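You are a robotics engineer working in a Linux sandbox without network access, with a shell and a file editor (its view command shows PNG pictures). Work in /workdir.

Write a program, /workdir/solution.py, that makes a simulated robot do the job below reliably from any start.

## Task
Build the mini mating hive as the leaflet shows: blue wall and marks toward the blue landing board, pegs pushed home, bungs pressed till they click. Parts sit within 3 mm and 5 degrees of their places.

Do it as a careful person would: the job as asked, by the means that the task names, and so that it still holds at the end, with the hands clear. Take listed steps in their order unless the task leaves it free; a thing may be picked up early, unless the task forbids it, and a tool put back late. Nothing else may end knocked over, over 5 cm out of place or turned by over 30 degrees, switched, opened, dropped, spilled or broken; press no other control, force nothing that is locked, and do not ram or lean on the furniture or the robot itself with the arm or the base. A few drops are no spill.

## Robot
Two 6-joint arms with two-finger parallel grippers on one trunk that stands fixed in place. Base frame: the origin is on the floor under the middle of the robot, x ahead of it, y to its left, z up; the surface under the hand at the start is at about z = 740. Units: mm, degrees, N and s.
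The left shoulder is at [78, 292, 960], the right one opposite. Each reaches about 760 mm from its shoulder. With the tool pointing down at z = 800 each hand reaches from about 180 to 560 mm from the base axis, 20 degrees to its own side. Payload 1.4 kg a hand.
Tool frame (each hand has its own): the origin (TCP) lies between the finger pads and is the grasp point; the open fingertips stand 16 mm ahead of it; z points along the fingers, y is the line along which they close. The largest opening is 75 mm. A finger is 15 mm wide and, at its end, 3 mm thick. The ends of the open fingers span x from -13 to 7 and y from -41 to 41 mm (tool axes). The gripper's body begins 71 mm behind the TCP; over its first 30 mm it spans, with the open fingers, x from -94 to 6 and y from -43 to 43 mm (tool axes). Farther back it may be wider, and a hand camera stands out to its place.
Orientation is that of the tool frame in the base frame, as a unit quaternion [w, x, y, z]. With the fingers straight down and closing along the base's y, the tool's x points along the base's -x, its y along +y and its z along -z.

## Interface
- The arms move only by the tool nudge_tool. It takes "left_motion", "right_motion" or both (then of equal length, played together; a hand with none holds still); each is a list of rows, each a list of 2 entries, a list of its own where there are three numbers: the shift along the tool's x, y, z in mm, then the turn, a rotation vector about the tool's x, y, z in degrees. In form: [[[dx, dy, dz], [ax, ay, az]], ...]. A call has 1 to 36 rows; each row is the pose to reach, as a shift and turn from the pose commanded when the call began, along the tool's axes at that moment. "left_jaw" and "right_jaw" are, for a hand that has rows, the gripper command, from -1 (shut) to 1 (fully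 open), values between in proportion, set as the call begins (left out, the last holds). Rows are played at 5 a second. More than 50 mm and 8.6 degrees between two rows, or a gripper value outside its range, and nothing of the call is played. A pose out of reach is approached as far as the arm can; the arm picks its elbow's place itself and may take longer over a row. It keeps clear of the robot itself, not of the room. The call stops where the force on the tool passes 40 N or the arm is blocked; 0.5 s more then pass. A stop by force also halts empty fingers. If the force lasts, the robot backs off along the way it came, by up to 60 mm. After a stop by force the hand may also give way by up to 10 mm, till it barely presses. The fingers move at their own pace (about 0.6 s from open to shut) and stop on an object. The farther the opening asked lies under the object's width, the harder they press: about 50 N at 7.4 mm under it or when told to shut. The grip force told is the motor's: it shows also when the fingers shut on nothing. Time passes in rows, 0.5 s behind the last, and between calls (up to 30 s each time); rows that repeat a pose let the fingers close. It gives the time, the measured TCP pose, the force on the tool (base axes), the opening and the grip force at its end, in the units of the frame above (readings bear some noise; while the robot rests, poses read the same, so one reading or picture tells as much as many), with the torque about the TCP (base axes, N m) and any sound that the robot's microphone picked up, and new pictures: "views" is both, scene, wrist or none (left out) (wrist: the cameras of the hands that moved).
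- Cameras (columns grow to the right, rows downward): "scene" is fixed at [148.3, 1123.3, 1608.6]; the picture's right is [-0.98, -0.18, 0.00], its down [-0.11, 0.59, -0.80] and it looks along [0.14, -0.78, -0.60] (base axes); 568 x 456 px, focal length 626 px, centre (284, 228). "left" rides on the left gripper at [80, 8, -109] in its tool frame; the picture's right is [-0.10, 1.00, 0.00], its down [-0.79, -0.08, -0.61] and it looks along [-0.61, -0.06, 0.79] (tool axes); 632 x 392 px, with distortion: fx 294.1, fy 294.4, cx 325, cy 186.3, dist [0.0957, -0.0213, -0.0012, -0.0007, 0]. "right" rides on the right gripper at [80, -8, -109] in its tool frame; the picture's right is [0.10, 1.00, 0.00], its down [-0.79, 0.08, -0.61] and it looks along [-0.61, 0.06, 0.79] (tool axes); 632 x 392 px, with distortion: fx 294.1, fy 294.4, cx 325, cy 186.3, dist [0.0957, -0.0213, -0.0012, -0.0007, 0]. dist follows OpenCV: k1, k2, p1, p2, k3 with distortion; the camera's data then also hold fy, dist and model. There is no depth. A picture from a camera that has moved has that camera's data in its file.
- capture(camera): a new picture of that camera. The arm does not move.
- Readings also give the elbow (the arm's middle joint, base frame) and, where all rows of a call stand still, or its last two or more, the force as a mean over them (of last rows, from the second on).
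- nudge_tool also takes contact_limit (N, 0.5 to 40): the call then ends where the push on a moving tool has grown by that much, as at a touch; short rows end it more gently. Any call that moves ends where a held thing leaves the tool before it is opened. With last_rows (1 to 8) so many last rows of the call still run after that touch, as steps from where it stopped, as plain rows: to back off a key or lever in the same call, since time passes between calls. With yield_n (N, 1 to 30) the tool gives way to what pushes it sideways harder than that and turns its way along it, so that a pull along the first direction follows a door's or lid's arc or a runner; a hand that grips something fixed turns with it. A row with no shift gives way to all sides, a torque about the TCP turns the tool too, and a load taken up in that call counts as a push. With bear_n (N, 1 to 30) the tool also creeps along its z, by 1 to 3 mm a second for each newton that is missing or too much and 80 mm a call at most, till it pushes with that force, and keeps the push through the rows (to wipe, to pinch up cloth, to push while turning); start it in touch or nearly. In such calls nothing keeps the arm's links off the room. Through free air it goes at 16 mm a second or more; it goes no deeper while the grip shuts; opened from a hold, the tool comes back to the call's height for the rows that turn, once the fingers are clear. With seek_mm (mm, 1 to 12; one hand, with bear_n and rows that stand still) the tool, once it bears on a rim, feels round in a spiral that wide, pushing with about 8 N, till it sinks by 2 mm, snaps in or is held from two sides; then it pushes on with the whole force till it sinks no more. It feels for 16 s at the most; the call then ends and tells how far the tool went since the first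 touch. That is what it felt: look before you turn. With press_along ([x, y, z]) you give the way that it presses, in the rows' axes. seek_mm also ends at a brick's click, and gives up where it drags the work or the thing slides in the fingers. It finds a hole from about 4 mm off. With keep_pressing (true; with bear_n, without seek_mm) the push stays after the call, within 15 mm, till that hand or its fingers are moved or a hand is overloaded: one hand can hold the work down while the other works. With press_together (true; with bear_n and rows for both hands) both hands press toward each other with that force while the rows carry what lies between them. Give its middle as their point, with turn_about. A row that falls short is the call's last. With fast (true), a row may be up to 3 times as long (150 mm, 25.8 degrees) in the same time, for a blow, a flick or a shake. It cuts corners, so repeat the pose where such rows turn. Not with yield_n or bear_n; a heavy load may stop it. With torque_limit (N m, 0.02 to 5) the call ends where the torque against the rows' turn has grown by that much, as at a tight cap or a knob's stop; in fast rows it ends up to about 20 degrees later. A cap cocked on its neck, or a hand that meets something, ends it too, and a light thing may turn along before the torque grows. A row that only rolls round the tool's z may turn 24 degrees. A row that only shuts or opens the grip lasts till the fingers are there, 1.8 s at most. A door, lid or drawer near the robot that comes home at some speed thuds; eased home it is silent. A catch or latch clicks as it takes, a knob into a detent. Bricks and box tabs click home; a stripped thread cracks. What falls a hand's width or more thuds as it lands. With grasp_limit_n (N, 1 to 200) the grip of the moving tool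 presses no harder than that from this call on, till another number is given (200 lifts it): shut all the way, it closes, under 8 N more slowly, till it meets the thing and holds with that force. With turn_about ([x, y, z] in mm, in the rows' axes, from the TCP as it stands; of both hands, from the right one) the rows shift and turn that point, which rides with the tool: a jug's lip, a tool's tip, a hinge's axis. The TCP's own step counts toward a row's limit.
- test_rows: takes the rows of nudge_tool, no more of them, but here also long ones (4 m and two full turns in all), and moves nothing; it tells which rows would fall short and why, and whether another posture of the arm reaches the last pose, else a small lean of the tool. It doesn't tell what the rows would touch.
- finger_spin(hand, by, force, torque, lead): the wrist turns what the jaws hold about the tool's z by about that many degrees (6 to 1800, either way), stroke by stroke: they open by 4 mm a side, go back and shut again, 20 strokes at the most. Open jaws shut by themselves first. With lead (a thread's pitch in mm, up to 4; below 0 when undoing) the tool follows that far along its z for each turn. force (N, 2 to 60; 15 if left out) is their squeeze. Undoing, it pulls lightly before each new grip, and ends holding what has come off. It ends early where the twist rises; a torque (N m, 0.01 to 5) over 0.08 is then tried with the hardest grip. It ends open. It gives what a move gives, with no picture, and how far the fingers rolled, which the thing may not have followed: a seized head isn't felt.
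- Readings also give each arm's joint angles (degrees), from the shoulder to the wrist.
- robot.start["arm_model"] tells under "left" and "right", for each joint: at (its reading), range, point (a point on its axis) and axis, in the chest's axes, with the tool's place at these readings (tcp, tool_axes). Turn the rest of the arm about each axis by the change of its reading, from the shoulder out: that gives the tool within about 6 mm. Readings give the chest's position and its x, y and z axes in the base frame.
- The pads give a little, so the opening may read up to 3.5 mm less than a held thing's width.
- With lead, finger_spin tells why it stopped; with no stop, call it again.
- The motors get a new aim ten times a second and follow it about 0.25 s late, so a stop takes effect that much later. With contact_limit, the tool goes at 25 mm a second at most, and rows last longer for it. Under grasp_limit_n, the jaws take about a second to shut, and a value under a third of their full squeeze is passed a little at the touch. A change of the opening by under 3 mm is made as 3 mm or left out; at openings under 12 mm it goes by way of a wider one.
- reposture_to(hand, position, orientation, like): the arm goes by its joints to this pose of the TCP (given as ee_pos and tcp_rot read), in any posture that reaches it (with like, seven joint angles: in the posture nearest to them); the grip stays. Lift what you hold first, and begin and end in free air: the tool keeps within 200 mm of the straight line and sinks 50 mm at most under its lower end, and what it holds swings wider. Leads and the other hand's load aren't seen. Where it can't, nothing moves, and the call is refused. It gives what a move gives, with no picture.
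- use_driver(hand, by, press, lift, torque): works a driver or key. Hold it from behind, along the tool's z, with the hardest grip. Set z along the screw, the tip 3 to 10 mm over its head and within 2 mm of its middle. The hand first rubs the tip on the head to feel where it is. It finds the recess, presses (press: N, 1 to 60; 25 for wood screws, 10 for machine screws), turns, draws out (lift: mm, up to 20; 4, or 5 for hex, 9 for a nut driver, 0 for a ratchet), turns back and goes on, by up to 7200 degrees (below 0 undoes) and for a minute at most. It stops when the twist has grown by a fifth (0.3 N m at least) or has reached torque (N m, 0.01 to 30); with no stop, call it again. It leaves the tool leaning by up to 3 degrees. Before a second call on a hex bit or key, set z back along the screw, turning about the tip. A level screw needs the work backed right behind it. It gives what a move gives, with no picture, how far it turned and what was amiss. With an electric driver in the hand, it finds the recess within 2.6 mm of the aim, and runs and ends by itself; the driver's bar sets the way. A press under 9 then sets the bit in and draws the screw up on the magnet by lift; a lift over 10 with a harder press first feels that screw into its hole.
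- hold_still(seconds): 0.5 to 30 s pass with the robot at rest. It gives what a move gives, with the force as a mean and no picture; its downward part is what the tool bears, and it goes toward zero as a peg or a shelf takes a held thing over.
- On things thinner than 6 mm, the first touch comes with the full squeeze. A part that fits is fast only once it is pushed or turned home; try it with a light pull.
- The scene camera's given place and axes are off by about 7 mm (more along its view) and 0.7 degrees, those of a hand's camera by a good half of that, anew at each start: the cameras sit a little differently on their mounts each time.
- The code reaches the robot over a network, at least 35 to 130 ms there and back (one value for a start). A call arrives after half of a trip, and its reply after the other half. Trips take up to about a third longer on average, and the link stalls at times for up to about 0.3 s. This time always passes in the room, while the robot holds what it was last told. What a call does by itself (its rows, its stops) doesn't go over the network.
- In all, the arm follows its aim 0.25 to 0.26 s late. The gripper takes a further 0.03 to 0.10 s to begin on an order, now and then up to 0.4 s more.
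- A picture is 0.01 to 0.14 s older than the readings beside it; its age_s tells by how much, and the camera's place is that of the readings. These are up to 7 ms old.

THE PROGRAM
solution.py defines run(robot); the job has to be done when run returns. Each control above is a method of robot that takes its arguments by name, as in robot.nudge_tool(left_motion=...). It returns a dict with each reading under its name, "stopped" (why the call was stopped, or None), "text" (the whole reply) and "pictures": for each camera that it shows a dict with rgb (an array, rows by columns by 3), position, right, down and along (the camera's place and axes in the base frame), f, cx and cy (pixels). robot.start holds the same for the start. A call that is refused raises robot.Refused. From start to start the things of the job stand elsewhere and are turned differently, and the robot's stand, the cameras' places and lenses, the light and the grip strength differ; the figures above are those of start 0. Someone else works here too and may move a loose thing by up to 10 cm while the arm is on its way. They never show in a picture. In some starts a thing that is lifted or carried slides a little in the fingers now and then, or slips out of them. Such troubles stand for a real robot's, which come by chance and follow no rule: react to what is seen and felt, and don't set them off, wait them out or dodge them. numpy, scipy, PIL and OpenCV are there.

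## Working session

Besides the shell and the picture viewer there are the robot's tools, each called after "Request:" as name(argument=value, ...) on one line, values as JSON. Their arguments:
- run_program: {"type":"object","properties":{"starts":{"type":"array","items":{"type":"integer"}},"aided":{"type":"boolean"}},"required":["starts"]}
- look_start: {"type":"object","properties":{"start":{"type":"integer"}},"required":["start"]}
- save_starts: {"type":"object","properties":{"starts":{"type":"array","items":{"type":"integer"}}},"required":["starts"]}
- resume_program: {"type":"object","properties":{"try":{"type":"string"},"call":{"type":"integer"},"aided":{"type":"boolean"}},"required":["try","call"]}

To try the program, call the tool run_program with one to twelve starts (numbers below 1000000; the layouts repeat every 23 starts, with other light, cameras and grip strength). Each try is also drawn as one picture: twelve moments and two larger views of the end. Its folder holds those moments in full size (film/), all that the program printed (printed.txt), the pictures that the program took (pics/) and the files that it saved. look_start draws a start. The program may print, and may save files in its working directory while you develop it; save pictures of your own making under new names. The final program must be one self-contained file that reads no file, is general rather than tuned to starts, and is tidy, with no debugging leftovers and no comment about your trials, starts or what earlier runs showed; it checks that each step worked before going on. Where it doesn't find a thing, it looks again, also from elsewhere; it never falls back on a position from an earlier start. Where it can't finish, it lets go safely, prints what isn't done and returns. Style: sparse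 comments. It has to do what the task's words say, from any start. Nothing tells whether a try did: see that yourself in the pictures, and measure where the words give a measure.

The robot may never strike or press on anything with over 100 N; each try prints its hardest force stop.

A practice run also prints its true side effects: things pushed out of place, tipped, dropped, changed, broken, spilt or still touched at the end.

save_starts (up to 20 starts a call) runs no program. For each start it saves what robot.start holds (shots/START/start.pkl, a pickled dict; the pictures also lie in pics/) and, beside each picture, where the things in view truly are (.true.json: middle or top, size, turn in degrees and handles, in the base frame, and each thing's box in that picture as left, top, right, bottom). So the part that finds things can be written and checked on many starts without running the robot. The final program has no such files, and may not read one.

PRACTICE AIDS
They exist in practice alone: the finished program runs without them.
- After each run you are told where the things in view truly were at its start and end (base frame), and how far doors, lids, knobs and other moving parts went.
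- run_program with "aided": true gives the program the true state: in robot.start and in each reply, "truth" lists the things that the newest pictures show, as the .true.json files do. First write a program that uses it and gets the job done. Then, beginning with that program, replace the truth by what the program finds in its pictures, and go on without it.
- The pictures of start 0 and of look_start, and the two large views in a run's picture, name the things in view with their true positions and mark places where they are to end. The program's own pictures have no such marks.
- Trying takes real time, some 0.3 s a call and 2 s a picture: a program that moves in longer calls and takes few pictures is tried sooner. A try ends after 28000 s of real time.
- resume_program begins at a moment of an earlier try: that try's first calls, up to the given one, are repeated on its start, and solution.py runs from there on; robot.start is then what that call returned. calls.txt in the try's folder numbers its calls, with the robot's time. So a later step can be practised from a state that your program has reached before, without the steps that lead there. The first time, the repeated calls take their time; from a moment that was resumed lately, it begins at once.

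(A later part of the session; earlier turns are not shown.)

```bash
cd /workdir; cat src/a_geom.py src/b_shape.py src/c_parts.py
```

```text
"""Builds the mini mating hive with two arms and their hand cameras."""
import collections
import contextlib
import functools
import itertools

import cv2
import numpy as np
from scipy.sparse.csgraph import dijkstra
from scipy.spatial import ConvexHull
from scipy.spatial.distance import cdist
from scipy.spatial.transform import Rotation

cv2.setNumThreads(1)

# ---------------------------------------------------------------- geometry (mm, degrees)

RAD = np.pi / 180
TABLE_Z = 740.
NEWTON_PER_MM3 = 6e-6
UP = np.array([0., 0., 1.])
norm = np.linalg.norm


def unit(v):
    return np.asarray(v, float) / (norm(v) + 1e-12)


def skew(v):
    return np.array([[0, -v[2], v[1]], [v[2], 0, -v[0]], [-v[1], v[0], 0]])


def rot(v):
    return cv2.Rodrigues(np.array(v, float) * RAD)[0]


def rotvec(R):
    return Rotation.from_matrix(R).as_rotvec(degrees=True)


def rx(a):
    return rot([a, 0, 0])


def ry(a):
    return rot([0, a, 0])


def rz(a):
    return rot([0, 0, a])


def pose(p=(0, 0, 0), R=None):
    T = np.eye(4)
    T[:3, 3] = p
    if R is not None:
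        T[:3, :3] = R
    return T


def inv(T):
    out = np.zeros_like(T)
    out[..., :3, :3] = np.swapaxes(T[..., :3, :3], -1, -2)
    out[..., :3, 3] = -(out[..., :3, :3] @ T[..., :3, 3:])[..., 0]
    out[..., 3, 3] = 1
    return out


def apply(T, points):
    return np.asarray(points) @ T[:3, :3].T + T[:3, 3]


def twist(x):
    return pose(x[:3], rot(x[3:]))


def untwist(T):
    return np.r_[T[:3, 3], rotvec(T[:3, :3])]


def adjoint(T):
    A = np.zeros((6, 6))
    A[:3, :3] = A[3:, 3:] = T[:3, :3]
    A[:3, 3:] = skew(T[:3, 3]) @ T[:3, :3] * RAD
    return A


def gap(A, B):
    d = untwist(inv(A) @ B)
    return norm(d[:3]), norm(d[3:])


def blend(A, B, share):
    return A @ twist(untwist(inv(A) @ B) * share)


def heading(v):
    return np.arctan2(v[1], v[0]) / RAD


def quaternion_matrix(q):
    return Rotation.from_quat([q[1], q[2], q[3], q[0]]).as_matrix()


# ---------------------------------------------------------------- kinematics (side: left 1, right -1)

DOWN = np.diag([-1., 1., -1.])
Q_MIN = np.array([-148., -88, 2, -88, 2, -118])
Q_MAX = np.array([173., 118, 175, 88, 178, 118])
UPPER_ARM, FOREARM, FOREARM_ANGLE = 264., np.hypot(245, 60), heading([245, 60])
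JOINT_AXES = [2, 1, 1, 1, 0, 2]
TOOL = pose([-44, 0, -166.3], DOWN)


def joint_signs(side):
    return np.array([-side, 1, 1, 1, side, side])


def links(side, q):
    """Frames of the six links and the tool, for one posture or an array of them."""
    angles = (np.asarray(q, float) - [0, 0, 90, 90, 90, 0]) * joint_signs(side) * RAD
    shifts = [(60, 300 * side, 960), (20, 0, 0), (0, 0, UPPER_ARM), (245, 0, 60), (0, 0, -74), (0, 0, 0)]
    frames, T = [], np.eye(4)
    for j, (axis, shift) in enumerate(zip(JOINT_AXES, shifts)):
        step = np.empty(angles.shape[:-1] + (4, 4))
        step[...] = pose(shift)
        a, b = (axis + 1) % 3, (axis + 2) % 3
        step[..., a, a] = step[..., b, b] = np.cos(angles[..., j])
        step[..., b, a] = np.sin(angles[..., j])
        step[..., a, b] = -step[..., b, a]
        T = T @ step
        frames.append(T)
    return frames + [T @ TOOL]


def forward(side, q):
    return links(side, q)[-1]


def inverse(side, T):
    """Joint angles for one tool pose or an array of them; NaN where the arm is too short."""
    R = T[..., :3, :3]
    wrist = T[..., :3, 3] - 166.3 * R[..., 2] - 44 * R[..., 0] - [60, 300 * side, 960]
    turn = np.arctan2(wrist[..., 1], wrist[..., 0])
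    c, s = np.cos(turn)[..., None], np.sin(turn)[..., None]
    M = R @ DOWN
    ahead, across = c * M[..., 0, :] + s * M[..., 1, :], c * M[..., 1, :] - s * M[..., 0, :]
    roll = -np.arcsin(np.clip(across[..., 2], -1, 1))
    pitch = np.arctan2(ahead[..., 2], M[..., 2, 2])
    spin = np.arctan2(across[..., 0], across[..., 1])
    x = np.hypot(wrist[..., 0], wrist[..., 1]) - 20 + 74 * np.sin(pitch)
    z = wrist[..., 2] + 74 * np.cos(pitch)
    with np.errstate(invalid="ignore"):
        bend = np.arccos((x * x + z * z - UPPER_ARM ** 2 - FOREARM ** 2) / (2 * UPPER_ARM * FOREARM))
    shoulder = (np.arctan2(x, z) - np.arctan2(FOREARM * np.sin(bend), UPPER_ARM + FOREARM * np.cos(bend))) / RAD
    elbow = bend / RAD + FOREARM_ANGLE
    return np.stack([-side * turn / RAD, shoulder, elbow, pitch / RAD + 180 - shoulder - elbow,
                     90 + side * roll / RAD, side * spin / RAD], -1)


def joint_twists(side, q):
    """World twist for one degree of each joint, as columns."""
    frames = np.array(links(side, q)[:6])
    axes = frames[range(6), :3, JOINT_AXES] * joint_signs(side)[:, None]
    return np.vstack([np.cross(frames[:, :3, 3], axes).T * RAD, axes.T])


def camera_mount(side):
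    right, along = unit([-.0972 * side, .9953, 0]), np.array([-.6096, -.0595 * side, .7905])
    along = unit(along - right * (right @ along))
    return pose([80.1, 8.1 * side, -108.7], np.c_[right, np.cross(along, right), along])


# ---------------------------------------------------------------- shapes

AXIS_ORDER = {"z": [0, 1, 2], "y": [0, 2, 1], "x": [2, 0, 1]}
HALF_TURN = (0, 180)


def rect(x0, x1, y0, y1):
    return [(x0, y0), (x1, y0), (x1, y1), (x0, y1)]


def ring(x, y, radius, n=20, start=0):
    return [(x + radius * np.cos(a), y + radius * np.sin(a)) for a in (start + np.arange(n) * 360 / n) * RAD]


def mirrored(half):
    return half + [(-a, b) for a, b in half[::-1]]


def extent(x0, x1, y0, y1, z0, z1):
    return np.array([x0 + x1, y0 + y1, z0 + z1, abs(x1 - x0), abs(y1 - y0), abs(z1 - z0)]) / 2


class Shape:
    """Coloured faces for the cameras, a few blocks for collision tests and places to pinch."""

    def __init__(self, outline_only=False):
        self.vertices, self.faces, self.edges, self.blocks, self.grips = [], [], [], [], []
        self.outline_only = outline_only

    def add_loop(self, points, height, axis):
        first = len(self.vertices)
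        self.vertices += [np.array([a, b, height], float)[AXIS_ORDER[axis]] for a, b in points]
        return list(range(first, len(self.vertices)))

    def add_face(self, loops, normal, colour, lift=0.):
        self.faces.append((loops, normal, colour, lift))
        return len(self.faces) - 1

    def prism(self, axis, h0, h1, outline, cap, side=None, holes=(), top=None):
        order, lower, upper = AXIS_ORDER[axis], [], []
        bottom_face, top_face = self.add_face(lower, -UP[order], cap), self.add_face(upper, UP[order], cap)
        for k, points in enumerate([outline, *holes]):
            a, b = self.add_loop(points, h0, axis), self.add_loop(top if top and not k else points, h1, axis)
            lower.append(a)
            upper.append(b)
            P, V, walls = np.array(points, float), self.vertices, []
            outward = np.sign(np.sum(P[:, 0] * np.roll(P[:, 1], -1) - P[:, 1] * np.roll(P[:, 0], -1))) * (-1 if k else 1)
            for i in range(len(P)):
                j = (i + 1) % len(P)
                normal = unit(skew(V[a[j]] - V[a[i]]) @ (V[b[i]] - V[a[i]]))
                normal *= outward * np.sign(normal @ np.array([P[j, 1] - P[i, 1], P[i, 0] - P[j, 0], 0])[order])
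                walls.append(self.add_face([[a[i], a[j], b[j], b[i]]], normal, side or cap))
                self.edges += [(a[i], a[j], bottom_face, walls[i]), (b[i], b[j], top_face, walls[i])]
            self.edges += [(a[i], b[i], walls[i - 1], walls[i]) for i in range(len(P))]
        return self

    def block(self, x0, x1, y0, y1, z0, z1):
        self.blocks.append(extent(x0, x1, y0, y1, z0, z1))
        return self

    def grip(self, axes, *bounds):
        """The last block, or one with these bounds, can be pinched along these axes."""
        self.grips += [("xyz".index(axis), extent(*bounds) if bounds else self.blocks[-1]) for axis in axes]
        return self

    def box(self, x0, x1, y0, y1, z0, z1, cap, side=None):
        return self.prism("z", z0, z1, rect(x0, x1, y0, y1), cap, side).block(x0, x1, y0, y1, z0, z1)

    def mark(self, axis, height, sign, points, colour):
        loop = self.add_loop(points, height, axis)
        face = self.add_face([loop], sign * UP[AXIS_ORDER[axis]], colour, .2)
        self.edges += [(loop[i - 1], loop[i], face, face) for i in range(len(loop))]
        return self

    def done(self, turns=(0,)):
        """The shape looks the same after these turns about its z."""
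        self.turns = np.array([pose(R=rz(a)) for a in turns])
        self.vertices, self.edges, self.blocks = np.array(self.vertices), np.array(self.edges), np.array(self.blocks)
        self.normals, self.colours, self.lifts = (np.array([f[k] for f in self.faces], float) for k in (1, 2, 3))
        self.anchors = self.vertices[[f[0][0][0] for f in self.faces]]
        self.corners = np.concatenate([f[0][0] for f in self.faces])
        self.first_corners = np.cumsum([0] + [len(f[0][0]) for f in self.faces[:-1]])
        a, b = self.edges[:, 2], self.edges[:, 3]
        self.rounded = ((self.normals[a] * self.normals[b]).sum(1) > .9) & (a != b)
        self.centre = (self.vertices.min(0) + self.vertices.max(0)) / 2
        self.radius = float(norm(self.vertices - self.centre, axis=1).max())
        weights = 8 * self.blocks[:, 3:].prod(1) * NEWTON_PER_MM3
        self.weight, self.weight_centre = weights.sum(), np.average(self.blocks[:, :3], 0, weights)
        return self

    def rests(self):
        """Poses in which it lies on the table, each with the angle at which it would tip, steadiest first."""
        hull, found = ConvexHull(self.vertices), []
        for down, offset in zip(hull.equations[:, :3], hull.equations[:, 3]):
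            if all(T[2, :3] @ down > -.995 for T, _ in found):
                R = Rotation.align_vectors([-UP], [down])[0].as_matrix()
                foot = (self.vertices[self.vertices @ down + offset > -.3] - self.weight_centre) @ R.T
                margin = cv2.pointPolygonTest(cv2.convexHull(foot[:, :2].astype(np.float32)), (0, 0), True)
                found.append((pose((TABLE_Z - offset) * UP - R @ self.weight_centre * [1, 1, 0], R), heading([-foot[0, 2], margin])))
        return sorted([rest for rest in found if rest[1] > 5], key=lambda rest: -rest[1])


def nearest_turn(shape, home, T):
    """Of the poses that look like home, the one closest to T."""
    homes = home @ shape.turns
    return homes[np.trace(inv(homes) @ T, axis1=1, axis2=2).argmax()]


def difference(shape, home, T, way=UP, allowance=0.):
    """How far the middle of a shape is shifted from home, less an allowance along a way, and how far it is turned."""
    home = nearest_turn(shape, home, T)
    shift, turn = apply(T, shape.centre) - apply(home, shape.centre), rotvec((inv(home) @ T)[:3, :3])
    return norm(shift - way * np.clip(shift @ way, 0, allowance)), norm(turn[:2] if len(shape.turns) > 2 else turn)


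TABLE, DARK = (128, 82, 55), (45, 43, 44)
# z, back x, inner y, outer y
FINGER = [(16, -5.8, 0, 3.1), (-8.3, -24, 0, 6.8), (-37.2, -50.9, 2, 18.6), (-48.8, -80, 2.5, 23.5), (-62.4, -88, 2.5, 23.6)]


def gripper_shape(side, opening):
    shape, half = Shape(outline_only=True), opening / 2
    for sign in (1, -1):
        cuts = [rect(6.5, back, sign * (half + inner), sign * (half + outer)) for _, back, inner, outer in FINGER]
        for k in range(len(FINGER) - 1):
            shape.prism("z", FINGER[k + 1][0], FINGER[k][0], cuts[k + 1], DARK, top=cuts[k])
    shape.box(-6.5, 6.5, side * (half - 35.1), side * (half + 23.6), -69.7, -62.9, DARK)
    shape.box(-60, 6.5, side * (half + 2.5), side * (half + 23.6), -69.7, -62.4, DARK)
    return shape.box(-85, -3, -38.6, 38.6, -100, -68.5, DARK).done()

PLY, BURNT, RACK, PINE = (228, 200, 170), (45, 30, 22), (185, 130, 85), (235, 220, 175)
BLUE, GREEN, ORANGE, YELLOW, WHITE = (60, 120, 200), (50, 125, 60), (190, 100, 25), (230, 200, 55), (215, 213, 210)
RED, BRICK, STEEL, GLASS, BLACK, WAX = (205, 50, 48), (195, 90, 60), (100, 100, 102), (112, 110, 102), (38, 38, 40), (180, 140, 35)
PRINT, GREY = (205, 200, 195), (90, 90, 91)
NOTCHES = (-75, -41, -7, 27)
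COLLARS = ((-58, 0), (74, 30))
WALL_PITCH, FRAME_PITCH = 33.2, 38


def floor_shape():
    slots = [rect(x0, x1, y - 2.8, y + 2.8) for x0, x1 in ((-78.4, -41.6), (8.6, 31.4)) for y in (60, -60)]
    outline, shape = rect(-125, 125, -85, 85), Shape()
    shape.prism("z", 10, 15, outline, PLY, BURNT, slots + [rect(-74.8, 26.8, -35.8, 35.8), rect(58.25, 98.75, -41.75, 41.75)])
    shape.prism("z", 0, 10, outline, PLY, BURNT, slots + [rect(-66, 18, -27, 27)])
    for x0, x1, top in ((-125, -74.8, 15), (-74.8, -66, 10), (18, 26.8, 10), (26.8, 58, 15), (58, 99, 10), (99, 125, 15)):
        shape.block(x0, x1, -42, 42, 0, top)
    for s in (1, -1):
        shape.block(-125, 125, s * 35.8, s * 85, 0, 15).block(-66, 18, s * 27, s * 35.8, 0, 10)
    return shape.box(-150, -125, -45, 45, 0, 15, BLUE, BURNT).done()


def cut(x, half, z0, z1, flare, depth):
    """Outline of a slot from its mouth at z0 to z1, from low x to high x."""
    neck = z0 + np.sign(z1 - z0) * depth
    return [(x - half - flare, z0), (x - half, neck), (x - half, z1), (x + half, z1), (x + half, neck), (x + half + flare, z0)]


def long_wall_shape():
    notches = [p for x in NOTCHES for p in cut(x, 6.45, 114, 106.5, 1.8, 3.5)]
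    slots = [cut(x, 2.8, 114, 63.6, 2.4, 4) for x in (-102.5, 54.5, 102.5)]
    tabs = [p for x, w in ((20, 11), (-60, 18)) for p in ((x + w, 14), (x + w, 4), (x + w - 3, 0), (x - w + 3, 0), (x - w, 4), (x - w, 14))]
    outline = [(-118, 14), (-118, 114), *slots[0], *notches, *slots[1], *slots[2], (118, 114), (118, 14), *tabs]
    shape = Shape().prism("y", -2.5, 2.5, outline, PLY, BURNT).block(-118, 118, -2.5, 2.5, 14, 106.5)
    for x0, x1 in ((-118, -81.5), (33.5, 118)):
        shape.block(x0, x1, -2.5, 2.5, 106.5, 114)
    for x in NOTCHES[:3]:
        shape.block(x + 6.5, x + 27.5, -2.5, 2.5, 106.5, 114).grip("x")
    shape.block(-78, -42, -2.5, 2.5, 0, 14).grip("x").block(9, 31, -2.5, 2.5, 0, 14).grip("x")
    return shape.grip("y", -118, 118, -2.5, 2.5, 14, 110).done()


def cross_wall_outline(middle):
    return [(-75.5, 100), (-75.5, 0), *cut(-60, 2.8, 0, 50, 1.5, 5), *middle, *cut(60, 2.8, 0, 50, 1.5, 5), (75.5, 0), (75.5, 100)]


def end_wall_shape(colour):
    outline = cross_wall_outline([(-11.8, 0), (-11.8, 16.2), (11.8, 16.2), (11.8, 0)]) + mirrored([(14, 100), (14, 119), (11, 123)])
    shape = Shape().prism("y", -2.5, 2.5, outline, colour, BURNT, [rect(-5.7, 5.7, 107.4, 114.6)])
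    for s in (1, -1):
        guide = [(s * x, y) for x, y in ((23.3, -2.5), (29, -2.5), (29, -9.5), (16, -9.5), (16, -7.8), (23.3, -7.8))]
        shape.prism("z", 0, 50, guide, PLY)
    shape.block(-75.5, 75.5, -2.5, 2.5, 0, 100).grip("y").block(-14, 14, -2.5, 2.5, 100, 123).grip("xy")
    return shape.block(-29, 29, -9.5, -2.5, 0, 50).done()


def partition_shape():
    gaps = [rect(s * 4, s * 44, z - 2.5, z + 2.5) for s in (1, -1) for z in (63.4, 73.6, 83.8)]
    return Shape().prism("y", -2.5, 2.5, cross_wall_outline([]), ORANGE, BURNT, gaps).block(-75.5, 75.5, -2.5, 2.5, 0, 100).grip("y").done(HALF_TURN)


def screen_shape():
    gaps = [rect(x - 1.35, x + 1.35, s * 8, s * 26) for x in (-39, 39) for s in (1, -1)]
    shape = Shape().prism("z", 0, 3.4, rect(-50, 50, -35, 35), STEEL, holes=gaps).block(-50, 50, -35, 35, 0, 3.4).grip("z")
    return shape.box(-25, 25, -3.8, 3.8, 3.4, 20, STEEL).grip("y").done(HALF_TURN)


def cup_shape():
    shape = Shape().prism("z", 0, 97, rect(-40.2, 40.2, -18.8, 18.8), WHITE, holes=[rect(-38.3, 38.3, -16.6, 16.6)], top=rect(-40.7, 40.7, -19.1, 19.1))
    for s in (1, -1):
        shape.block(s * 38.4, s * 41, -19.5, 19.5, 0, 97).grip("x").block(-41, 41, s * 16.9, s * 19.5, 0, 97).grip("y")
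    return shape.block(-41, 41, -19.5, 19.5, 0, 3.4).grip("y", -41, 41, -19.5, 19.5, 0, 97).done(HALF_TURN)


def ladder_shape():
    return Shape().box(-36.1, 36.1, -15.1, 15.1, 0, 3.4, BLACK).grip("y").box(-33.9, 33.9, -2, 2, 3.4, 99, BLACK).grip("y").done(HALF_TURN)


def frame_shape():
    shape = Shape().box(-56.5, 56.5, -9, 9, 64, 76, PINE).grip("yz").box(-45, 45, -8, 8, 0, 5.7, PINE).box(-45, 45, -1, 1, 5.7, 64, WAX)
    for s in (1, -1):
        shape.box(s * 56.5, s * 65.5, -6, 6, 69, 76, PINE).box(s * 45, s * 51, -8, 8, 0, 64, PINE).grip("xy")
    return shape.done(HALF_TURN)


def slide_shape(colour):
    vents = [rect(-11, 11, z - 2, z + 2) for z in (6.1, 12.6)] if colour == YELLOW else []
    shape = Shape().prism("y", -1.5, 1.5, mirrored([(17.7, 0), (20, 3), (20, 96)]), colour, holes=vents).block(-20, 20, -1.5, 1.5, 0, 96).grip("xy")
    for x, z, face in itertools.product(range(-12, 13, 6), (30, 36, 42), (1, -1) if colour == WHITE else ()):
        shape.mark("y", 1.5 * face, face, rect(x - 1.2, x + 1.2, z - 1.2, z + 1.2), BURNT)
    return shape.box(-6.9, 6.9, -18.4, -1.5, 72.5, 95.7, colour).grip("x").done()


def top_plate(length, width, thickness, face, edge, holes):
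    slots = [rect(x - 3.2, x + 3.2, -14.7, 14.7) for x in (-102.5, 102.5)]
    shape = Shape().prism("z", 0, thickness, rect(-length, length, -width, width), face, edge, slots + holes)
    return shape.block(-length, length, -width, width, 0, thickness).mark("z", thickness, 1, ring(-92, -45, 15, 6), BLUE)


def cover_shape():
    shape = top_plate(113, 67.5, 3, GLASS, GLASS, [])
    for x, y in COLLARS:
        shape.prism("z", 3, 23, ring(x, y, 14.1), WHITE, GLASS, [ring(x, y, 10.4)]).block(x - 14, x + 14, y - 14, y + 14, 3, 23).grip("xy")
    return shape.done()


def lid_shape():
    return top_plate(125, 75, 5, PLY, BURNT, [ring(x, y, 15.6) for x, y in COLLARS]).box(-21.6, 27.6, -7.5, 7.5, 5, 26.6, BRICK).grip("xy").done()


def peg_shape():
    shape = Shape().prism("z", 0, 4.9, [(0, -5), (16, -5), (24.4, -3), (24.4, 3), (16, 5), (0, 5)], BRICK).block(0, 24.4, -5, 5, 0, 5).grip("yz")
    return shape.box(-15.6, 0, -10, 10, 0, 19.7, BRICK).grip("xyz").done()


def bung_shape():
    shape = Shape().prism("z", 0, 14.5, ring(0, 0, 16.5), RED).prism("z", -12, 0, ring(0, 0, 8.7), RED, top=ring(0, 0, 10.2))
    return shape.block(-16.5, 16.5, -16.5, 16.5, 0, 14.5).grip("x").block(-9.4, 9.4, -9.4, 9.4, -12, 0).grip("x").done(range(0, 360, 18))


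def small_rack_shape():
    shape = Shape().box(-24, 140, -44, 44, 0, 10, RACK).block(40, 76, -44, 44, 10, 25)
    for y, s in itertools.product((26, -20), (1, -1)):
        shape.box(-17, 17, y + s * 3.8, y + s * 9, 10, 50, RACK)
    return shape.prism("z", 10, 25, rect(40, 76, -44, 44), RACK, holes=[rect(47.5, 68.5, y - 10.5, y + 10.5) for y in (23, -23)]).done()


def rack_shape(length, rim, pitch, count, post):
    shape, (x0, x1, y0, y1, top) = Shape().box(-length, length, -rim, (count - 1) * pitch + rim, 0, 10, RACK), post
    for k, sx, sy in itertools.product(range(count), (1, -1), (1, -1)):
        shape.box(sx * x0, sx * x1, k * pitch + sy * y0, k * pitch + sy * y1, 10, top, RACK)
    return shape.done()


def leaflet_shape():
    return Shape().prism("y", 0, 3, rect(-210, 210, 0, 297), PRINT).block(-210, 210, 0, 60, 0, 297).done()


def room_shape(table):
    """What surrounds a table with this outline, and the robot's own plate and shoulders."""
    shape = Shape().prism("z", TABLE_Z - 3, TABLE_Z - 2, rect(-900, 2500, -2500, 2500), GREY, holes=[table])
    shape.box(-160, 163, -440, 440, 790, 857, GREY).block(-160, 165, -440, 440, 857, 869).block(10, 110, 250, 350, 857, 1000).block(10, 110, -350, -250, 857, 1000)
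    return shape.block(0, 1200, -1200, 1200, TABLE_Z - 200, TABLE_Z).done()
```

```bash
cd /workdir; cat src/d_view.py src/e_world.py
```

```text
# ---------------------------------------------------------------- pictures

NEAR = 25.


def features(rgb):
    total = rgb.sum(-1, keepdims=True)
    return np.concatenate([2.2 * np.sqrt(total / 765 + .01), -3 * np.diff(rgb, axis=-1) / (total + 45)], -1).astype(np.float32)


def sample(image, uv):
    uv = np.asarray(uv, np.float32)
    return cv2.remap(image, uv[..., 0], uv[..., 1], cv2.INTER_LINEAR, borderMode=cv2.BORDER_REPLICATE)


class Edges:
    """Points along the visible edges of a shape, with the colours expected on their two sides."""

    def __init__(self, **columns):
        self.__dict__.update(columns)

    def only(self, keep):
        return Edges(**{name: column[keep] for name, column in self.__dict__.items()})

    def __len__(self):
        return len(self.points)


class View:
    """An undistorted picture. Shapes are given to it as (shape, pose in the camera's frame)."""

    def __init__(self, picture, arm=None, postures=()):
        self.arm, self.postures = arm, postures
        self.h, self.w = picture["rgb"].shape[:2]
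        self.f, self.c = picture["f"], np.array([picture["cx"], picture["cy"]])
        lens = np.array([[self.f, 0, self.c[0]], [0, picture.get("fy", self.f), self.c[1]], [0, 0, 1]])
        ideal = np.array([[self.f, 0, self.c[0]], [0, self.f, self.c[1]], [0, 0, 1]])
        distortion = np.array(picture.get("dist", np.zeros(5)), float)
        mx, my = cv2.initUndistortRectifyMap(lens, distortion, None, ideal, (self.w, self.h), cv2.CV_32FC1)
        self.rgb = cv2.remap(picture["rgb"], mx, my, cv2.INTER_CUBIC, borderMode=cv2.BORDER_REPLICATE)
        self.valid = (mx > 1) & (mx < self.w - 2) & (my > 1) & (my < self.h - 2)
        self.behind_hand = np.arange(self.h)[:, None] > self.c[1] + .42 * self.f
        U, _, V = np.linalg.svd(np.c_[picture["right"], picture["down"], picture["along"]])
        self.camera = pose(picture["position"], U @ V)

    @property
    @functools.lru_cache(1)
    def light(self):
        return cv2.GaussianBlur(cv2.LUT(self.rgb, (255 * np.linspace(0, 1, 256) ** 2.2).astype(np.float32)), (0, 0), .6)

    def pixels(self, P):
        return P[..., :2] / np.maximum(P[..., 2:], 1) * self.f + self.c

    def rays(self, uv):
        uv = np.asarray(uv, float)
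        return np.concatenate([(uv - self.c) / self.f, np.ones(uv.shape[:-1] + (1,))], -1)

    def may_show(self, shape, T):
        x, y, z = apply(T, shape.centre)
        return abs(x) < 1.1 * z + 1.5 * shape.radius and abs(y) < .7 * z + 1.25 * shape.radius

    def clipped(self, loop):
        kept = []
        for a, b in zip(loop, np.roll(loop, -1, 0)):
            kept += [a] * bool(a[2] > NEAR)
            if (a[2] > NEAR) != (b[2] > NEAR):
                kept.append(a + (b - a) * (NEAR - a[2]) / (b[2] - a[2]))
        return np.round(self.pixels(np.reshape(kept, (-1, 3))) * 16).astype(np.int32)

    def render(self, items):
        """Inverse depth and face number of each pixel."""
        depth, face = np.zeros((self.h, self.w), np.float32), np.full((self.h, self.w), -1, np.int32)
        xs = ((np.arange(self.w) - self.c[0]) / self.f).astype(np.float32)
        ys = ((np.arange(self.h) - self.c[1]) / self.f).astype(np.float32)[:, None]
        first = 0
        for shape, T in items:
            P, N = apply(T, shape.vertices), shape.normals @ T[:3, :3].T
            offset = (N * apply(T, shape.anchors)).sum(1) + shape.lifts
            fixed = np.round(np.clip(self.pixels(P), -20000, 20000) * 16).astype(np.int32)
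            low = np.maximum(np.minimum.reduceat(fixed[shape.corners], shape.first_corners) // 16, 0)
            high = np.minimum(np.maximum.reduceat(fixed[shape.corners], shape.first_corners) // 16 + 2, (self.w, self.h))
            nearest, farthest = (f.reduceat(P[shape.corners, 2], shape.first_corners) for f in (np.minimum, np.maximum))
            low[nearest < NEAR], high[nearest < NEAR] = 0, (self.w, self.h)
            for k in np.flatnonzero((offset < -.3) & (high > low).all(1) & (farthest > NEAR)).tolist():
                (x0, y0), (x1, y1) = low[k].tolist(), high[k].tolist()
                loops = [fixed[loop] if nearest[k] >= NEAR else self.clipped(P[loop]) for loop in shape.faces[k][0]]
                mask = cv2.fillPoly(np.zeros((y1 - y0, x1 - x0), np.uint8), [p for p in loops if len(p)], 1, shift=4, offset=(-16 * x0, -16 * y0))
                a, b, c = (N[k] / offset[k]).tolist()
                plane = np.minimum(a * xs[x0:x1] + (b * ys[y0:y1] + c), 1 / (max(float(nearest[k]), NEAR) - .5))
                mask = mask.view(bool) & (plane > depth[y0:y1, x0:x1])
                np.copyto(depth[y0:y1, x0:x1], plane, where=mask)
                np.copyto(face[y0:y1, x0:x1], first + k, where=mask)
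            first += len(shape.faces)
        return depth, face

    def edges(self, items, wanted, up, spacing=4.):
        _, face = self.render(items)
        normals = np.vstack([s.normals @ T[:3, :3].T for s, T in items] + [up])
        offsets = (normals * np.vstack([apply(T, s.anchors) for s, T in items] + [-1e6 * up])).sum(1)
        colours = np.vstack([s.colours for s, _ in items] + [TABLE])
        looks = features(colours * (.74 + .26 * normals @ up)[:, None])
        first, found = np.cumsum([0] + [len(s.faces) for s, _ in items]), []
        for k in wanted:
            shape, T = items[k]
            P, E = apply(T, shape.vertices), shape.edges
            front = offsets[first[k]:first[k + 1]] < 0
            shown = np.where(shape.rounded, front[E[:, 2]] ^ front[E[:, 3]], front[E[:, 2]] | front[E[:, 3]])
            index = np.flatnonzero(shown & (P[E[:, :2], 2] > 12).all(1))
            along = self.pixels(P[E[index, 1]]) - self.pixels(P[E[index, 0]])
            length = norm(along, axis=1) + 1e-9
            count = np.where(length > 1.5, np.clip(np.round(length / spacing), 1, 200), 0).astype(int)
            j = np.repeat(np.arange(len(index)), count)
            share = (np.arange(len(j)) - np.repeat(np.cumsum(count) - count, count) + .5) / count[j]
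            points = shape.vertices[E[index[j], 0]] * (1 - share[:, None]) + shape.vertices[E[index[j], 1]] * share[:, None]
            e = Edges(points=points, uv=self.pixels(apply(T, points)), index=index[j], share=share,
                      normal=(along / length[:, None])[j, ::-1] * [1, -1])
            e = e.only(((e.uv > 4) & (e.uv < (self.w - 5, self.h - 5))).all(1))
            Q, clear, own, beside = apply(T, e.points), np.ones(len(e), bool), np.zeros(len(e), bool), []
            for step in (-1.7, 1.7):
                x, y = np.round(e.uv + step * e.normal).astype(int).T
                i = face[y, x]
                adjacent = (i[:, None] == first[k] + E[e.index, 2:]).any(1)
                height = (normals[i] * Q).sum(1) - offsets[i]
                own |= adjacent | ((abs(height) < 1.5) & (i >= first[k]) & (i < first[k + 1]))
                clear &= self.valid[y, x] & (adjacent | (height > -.6))
                beside.append(i)
            a, b = beside
            alike, step = (colours[a] == colours[b]).all(1), looks[b] - looks[a]
            size = norm(step, axis=1)
            e.step = step / (size[:, None] + 1e-6) * np.where(alike, abs((normals[a] - normals[b]) @ up) > .6, size > .25)[:, None]
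            e.inside = np.stack([(i >= first[k]) & (i < first[k + 1]) for i in beside], 1)
            flat = ((normals[a] * normals[b]).sum(1) > .9) | shape.outline_only
            found.append(e.only(clear & own & ~(alike & flat)))
        return found

    def scan(self, e, reach):
        """Across each edge point: offsets, how well the colour step there fits, and where steps peak."""
        offsets = np.arange(-reach - 1.5, reach + 1.6, .5)
        line = e.uv[:, None] + offsets[None, :, None] * e.normal[:, None]
        light = sum(sample(self.light, line + s * (e.normal[:, None, ::-1] * [1, -1])) for s in (-1.2, 0, 1.2)) / 3
        slope = norm(light[:, 4:] - light[:, :-4], axis=2)
        look = features(255 * (light / 255) ** (1 / 2.2))
        step = (look[:, 4:] - look[:, :-4])[:, 1:-1]
        fit = np.where(e.step.any(1)[:, None], np.maximum((step * e.step[:, None]).sum(2), 0), .6 * norm(step, axis=2))
        a, b, c = slope[:, :-2], slope[:, 1:-1], slope[:, 2:]
        peak = (b >= a) & (b > c) & (fit > .05)
        return offsets[3:-3] + .25 * np.clip((a - c) / np.minimum(a - 2 * b + c, -1e-6), -1, 1), peak * fit / (fit + .25)

    def jacobian(self, e, T):
        """Pixel motion across the edges for a twist of the shape in its own frame."""
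        Q = apply(T, e.points)
        G = np.c_[e.normal, -(e.normal * Q[:, :2]).sum(1) / Q[:, 2]] * (self.f / Q[:, 2:]) @ T[:3, :3]
        return np.c_[G, np.cross(e.points, G) * RAD]


def nearest_steps(scan, expected, spread):
    places, strength = scan
    score = strength * np.exp(-.5 * ((places - expected[:, None]) / np.reshape(spread, (-1, 1))) ** 2)
    rows, best = np.arange(len(places)), score.argmax(1)
    return places[rows, best], np.where(score[rows, best] > .01, strength[rows, best], 0)


# ---------------------------------------------------------------- what is known: a Kalman filter over arms and parts

LYING, LOOSE, SLIP = np.array([1, 1, 0, 0, 0, .6]), np.array([1, 1, 1, 2, 2, 2]), np.array([1, .05, 1, .1, 1.5, .1])
LIKELY, FAINT = .45, .27


class Body:
    """A part. Its pose is kept relative to a parent: the room (None), a hand or another part."""

    def __init__(self, world, name, shape, loose=True):
        self.world, self.name, self.shape, self.loose, self.slot = world, name, shape, loose, world.allot(6)
        self.parent, self.local, self.known, self.least = None, np.eye(4), False, LIKELY
        world.bodies.append(self)

    @property
    def T(self):
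        return self.local if self.parent is None else self.parent.T @ self.local

    def jacobian(self):
        J = np.zeros((6, len(self.world.P))) if self.parent is None else self.parent.jacobian()
        J[:, self.slot] += adjoint(self.T)
        return J

    def loosen(self, spread, frame=None):
        """Adds uncertainty along the axes of a frame; by default the room's, at the body's origin."""
        A = adjoint(inv(self.T) @ (pose(self.T[:3, 3]) if frame is None else frame))
        self.world.P[self.slot, self.slot] += A @ np.diag(np.square(spread)) @ A.T

    def shake(self, amount):
        """Allows for its having been moved: in the fingers, over the table or anyhow."""
        if isinstance(self.parent, ArmModel):
            self.loosen(SLIP * amount, self.parent.T)
        else:
            self.loosen((LOOSE if self.loose else LYING) * amount)

    def attach(self, parent):
        T, J, P = self.T, self.jacobian(), self.world.P
        F = np.eye(len(P))
        F[self.slot] = adjoint(inv(T)) @ (J if parent is None else J - parent.jacobian())
        self.world.P = F @ P @ F.T
        self.parent, self.local = parent, T if parent is None else inv(parent.T) @ T

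    def reset(self, T, spread, parent=None, frame=None):
        self.parent, self.local = parent, T if parent is None else inv(parent.T) @ T
        self.world.P[self.slot] = self.world.P[:, self.slot] = 0
        self.known, self.least = True, LIKELY
        self.loosen(spread, frame)


class ArmModel:
    """Where a hand and its camera truly are, given the motor readings."""
    OFFSET, BASE, PLAY, MOUNT, DRIFT = (slice(k, k + 6) for k in range(0, 30, 6))
    DRIFT_SPREAD = np.array([.07, .06, .06, .1, .1, .12])
    PLAY_SCALE = np.array([.2, 3, 3, .4, .6, .8])

    def __init__(self, world, name):
        self.world, self.name, self.side = world, name, 1 if name == "left" else -1
        self.slot, self.origin = world.allot(30), pose([60, 300 * self.side, 960])
        self.errors = np.r_[np.zeros(6), 0, 0, -2, 0, -.6, 0, -.19, -.19, -.07, -.09, -.15, -.13, np.zeros(12)]
        spread = np.r_[.8, .9, 1.2, 3.5, 2, 2.5, 5, 5, 4, .5, .5, .2, [.05] * 6, 2.5, 2.5, 4.5, .3, .3, .3, self.DRIFT_SPREAD]
        usual, mix = np.array([15., 20, 85, 75, 90, 15]), np.eye(30)
        mix[6:9, :6] = -(adjoint(pose(-forward(self.side, usual)[:3, 3])) @ joint_twists(self.side, usual))[:3]
        world.P[self.slot, self.slot] = mix @ np.diag(spread ** 2) @ mix.T
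        self.q, self.command, self.play, self.opening, self.cached = None, None, np.zeros(6), 75., None

    def read(self, reply):
        q = np.delete(reply[self.name + "_joint angles"], 2)
        T = pose(reply[self.name + "_ee_pos"], quaternion_matrix(reply[self.name + "_tcp_rot"]))
        J = adjoint(inv(T)) @ joint_twists(self.side, q)
        weight = 1 / np.square([.12, .12, .12, .06, .06, .06])
        q = q + np.linalg.solve(J.T * weight @ J + np.eye(6) / .04 ** 2, J.T @ (weight * untwist(inv(forward(self.side, q)) @ T)))
        if self.command is None:
            self.command = self.q = q
        least, most = (np.tanh((self.command - q + stray) / self.PLAY_SCALE) for stray in (-.2, .2))
        self.assume(q, np.clip((self.link - q) / self.errors[self.PLAY], least, most), reply[self.name + "_gripper_width"])

    @property
    def link(self):
        """The readings less the play in the gears."""
        return self.q + self.errors[self.PLAY] * self.play

    def assume(self, q, play, opening):
        moved = np.maximum(abs(q + self.errors[self.PLAY] * play - self.link) - .04, 0)
        kept = np.exp(-moved / 30 - .05 * min(moved.max(), 2))
        drift = np.arange(len(self.world.P))[self.slot][self.DRIFT]
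        self.errors[self.DRIFT] *= kept
        self.world.P[drift] *= kept[:, None]
        self.world.P[:, drift] *= kept
        self.world.P[drift, drift] += (1 - kept ** 2) * self.DRIFT_SPREAD ** 2
        self.q, self.play, self.opening, self.cached = q, play, opening, None

    def true_angles(self, q, play):
        e, pitch, roll = self.errors, (q[..., 1:4].sum(-1) - 180) * RAD, (q[..., 4] - 90) * RAD
        q = q + e[self.OFFSET] + e[self.PLAY] * play + e[self.DRIFT]
        q[..., 3] -= np.sin(pitch) * (.35 + .25 * np.cos(roll))
        q[..., 4] -= np.sin(roll) * np.cos(pitch) * .28
        return q

    def base(self):
        return self.origin @ twist(self.errors[self.BASE]) @ inv(self.origin)

    def tool_at(self, q, play=0):
        return self.base() @ forward(self.side, self.true_angles(q, play))

    def angles_for(self, T, play=0):
        """Motor angles that truly bring the tool to T."""
        goal = inverse(self.side, inv(self.base()) @ T)
        q = goal - self.errors[self.OFFSET]
        return q + goal - self.true_angles(q, play)

    @property
    def T(self):
        if self.cached is None:
            self.cached = self.tool_at(self.q, self.play)
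        return self.cached

    def mount(self):
        return camera_mount(self.side) @ twist(self.errors[self.MOUNT])

    def camera(self):
        return self.T @ self.mount()

    def jacobian(self, of_camera=False):
        J, own = np.zeros((6, len(self.world.P))), np.zeros((6, 30))
        own[:, self.OFFSET] = own[:, self.DRIFT] = adjoint(self.base()) @ joint_twists(self.side, self.true_angles(self.q, self.play))
        own[:, self.PLAY] = own[:, self.OFFSET] * self.play
        own[:, self.BASE] = adjoint(self.origin)
        if of_camera:
            own[:, self.MOUNT] = adjoint(self.camera())
        J[:, self.slot] = own
        return J

    @property
    def shape(self):
        return gripper_shape(self.side, self.opening)


class World:
    SLACK = np.square([.1, .1, .1, .05, .05, .05])

    def __init__(self):
        self.P, self.bodies, self.arms = np.zeros((0, 0)), [], []

    def allot(self, size):
        self.P = np.pad(self.P, (0, size))
        return slice(len(self.P) - size, len(self.P))

    def state(self):
        return [a.errors.copy() for a in self.arms], [b.local for b in self.bodies]

    def set_state(self, state, change):
        for arm, errors in zip(self.arms, state[0]):
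            arm.errors, arm.cached = errors + change[arm.slot], None
        for body, local in zip(self.bodies, state[1]):
            body.local = local @ twist(change[body.slot])

    def snapshot(self):
        return self.state(), self.P.copy(), [(b.parent, b.known, b.least) for b in self.bodies]

    def restore(self, snapshot):
        self.P = snapshot[1].copy()
        self.set_state(snapshot[0], np.zeros(len(self.P)))
        for body, standing in zip(self.bodies, snapshot[2]):
            body.parent, body.known, body.least = standing

    def constrain(self, A, values, spread):
        """Takes in that A @ (change of state) should be these values."""
        PA = self.P @ A.T
        gain = PA @ np.linalg.inv(A @ PA + np.diag(np.square(spread)))
        self.set_state(self.state(), gain @ values)
        self.P = self.P - gain @ PA.T

    def recall(self, view=None):
        """Puts the arms as they were in a view, or as they are now."""
        for k, arm in enumerate(self.arms):
            arm.assume(*(view.postures[k] if view else arm.posture))

    def in_view(self, arm, view):
        eye = inv(arm.camera())
        return [t for t in self.arms + [b for b in self.bodies if b.known] if view.may_show(t.shape, eye @ t.T)]

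    def observe(self, arm, view, wanted, least=None):
        """Fits the filter to the edges in a picture. Returns (share of edges found, their number) for each thing."""
        things, start = self.in_view(arm, view), self.state()
        shapes = [thing.shape for thing in things]
        result, used = {}, [t for t in things if t in wanted]
        while used:
            scores, change, shrink = self.fit_edges(arm, view, things, shapes, used, start)
            result.update(scores)
            wrong = [t for t in used if scores[t][0] < (least or t.least) and scores[t][1] >= 8]
            if not wrong:
                self.P = self.P - shrink
                self.P = (self.P + self.P.T) / 2
                break
            used = [t for t in used if t not in wrong]
            self.set_state(start, 0 * change)
        return result

    def fit_edges(self, arm, view, things, shapes, used, start):
        n, change, slack = 6 * len(used), np.zeros(len(self.P)), np.zeros(6 * len(used))
        belief, limit = None, 30.
        while True:
            eye, J = inv(arm.camera()), arm.jacobian(of_camera=True)
            A = np.vstack([adjoint(inv(t.T)) @ (t.jacobian() - J) for t in used])
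            prior = A @ self.P @ A.T + np.diag(np.tile(self.SLACK, len(used)))
            belief = prior if belief is None else belief
            items = [(shape, eye @ t.T) for shape, t in zip(shapes, things)]
            order, matches, widest = [things.index(t) for t in used], [], 0
            for k, e in enumerate(view.edges(items, order, eye[:3, 2], 6. if limit > 8 else 4.)):
                part = slice(6 * k, 6 * k + 6)
                if len(e) >= 8:
                    j = view.jacobian(e, items[order[k]][1])
                    spread = np.clip(1.5 * np.sqrt(((j @ belief[part, part]) * j).sum(1)), 1.2, limit / 2)
                    widest = max(widest, np.median(spread))
                    matches.append((used[k], part, j, spread, view.scan(e, np.ceil(2 * np.percentile(spread, 80)))))
            here = A @ change
            y, scores = here + slack, {t: (0., 0) for t in used}
            for narrowing in (1., .7, .5, .35):
                H, b = np.zeros((n, n)), np.zeros(n)
                for thing, part, j, spread, scan in matches:
                    expected = j @ (y - here)[part]
                    place, strength = nearest_steps(scan, expected, np.maximum(spread * narrowing, 1))
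                    scale = np.maximum(spread * narrowing * .6, .45)
                    weight = strength / (scale ** 2 + (place - expected) ** 2) / 4
                    H[part, part], b[part] = j.T * weight @ j, j.T @ (weight * (place + j @ here[part]))
                    scores[thing] = (np.mean((abs(place - expected) < .9) & (strength > 0)), len(j))
                solver = np.linalg.inv(np.eye(n) + H @ prior)
                y = prior @ solver @ b
            change = self.P @ A.T @ solver @ b
            slack = y - A @ change
            self.set_state(start, change)
            if widest < 1.6 and np.abs(y - here).max() < 1.5 or limit < 2.5:
                return scores, change, self.P @ A.T @ solver @ H @ A @ self.P
            belief, limit = 9 * prior @ solver + .1 * belief, min(limit, 2 * widest + 2) * .6

    def find_fingers(self, arm, view):
        """Corrects the camera's place on the hand from the outline of the fingers."""
        T, grid = inv(arm.mount()), np.arange(-13.5, 14, 1.5)
        e = view.edges([(arm.shape, T)], [0], -T[:3, 2], 6.)[0]
        dark = cv2.GaussianBlur(((view.rgb.max(2) < 80) & (np.ptp(view.rgb, axis=2) < 20)).astype(np.float32), (0, 0), 2)
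        shifts = np.array(list(itertools.product(grid, repeat=3)))
        uv, outward = view.pixels(apply(T, e.points) + shifts[:, None]), 3 * e.normal * np.where(e.inside[:, :1], 1, -1)
        best = shifts[(sample(dark, uv - outward) - sample(dark, uv + outward)).mean(1).argmax()]
        A = np.eye(len(self.P))[arm.slot][arm.MOUNT][:3]
        self.constrain(A, -best, [1.2, 1.2, 1.5])
        self.observe(arm, view, [arm], LIKELY)
```

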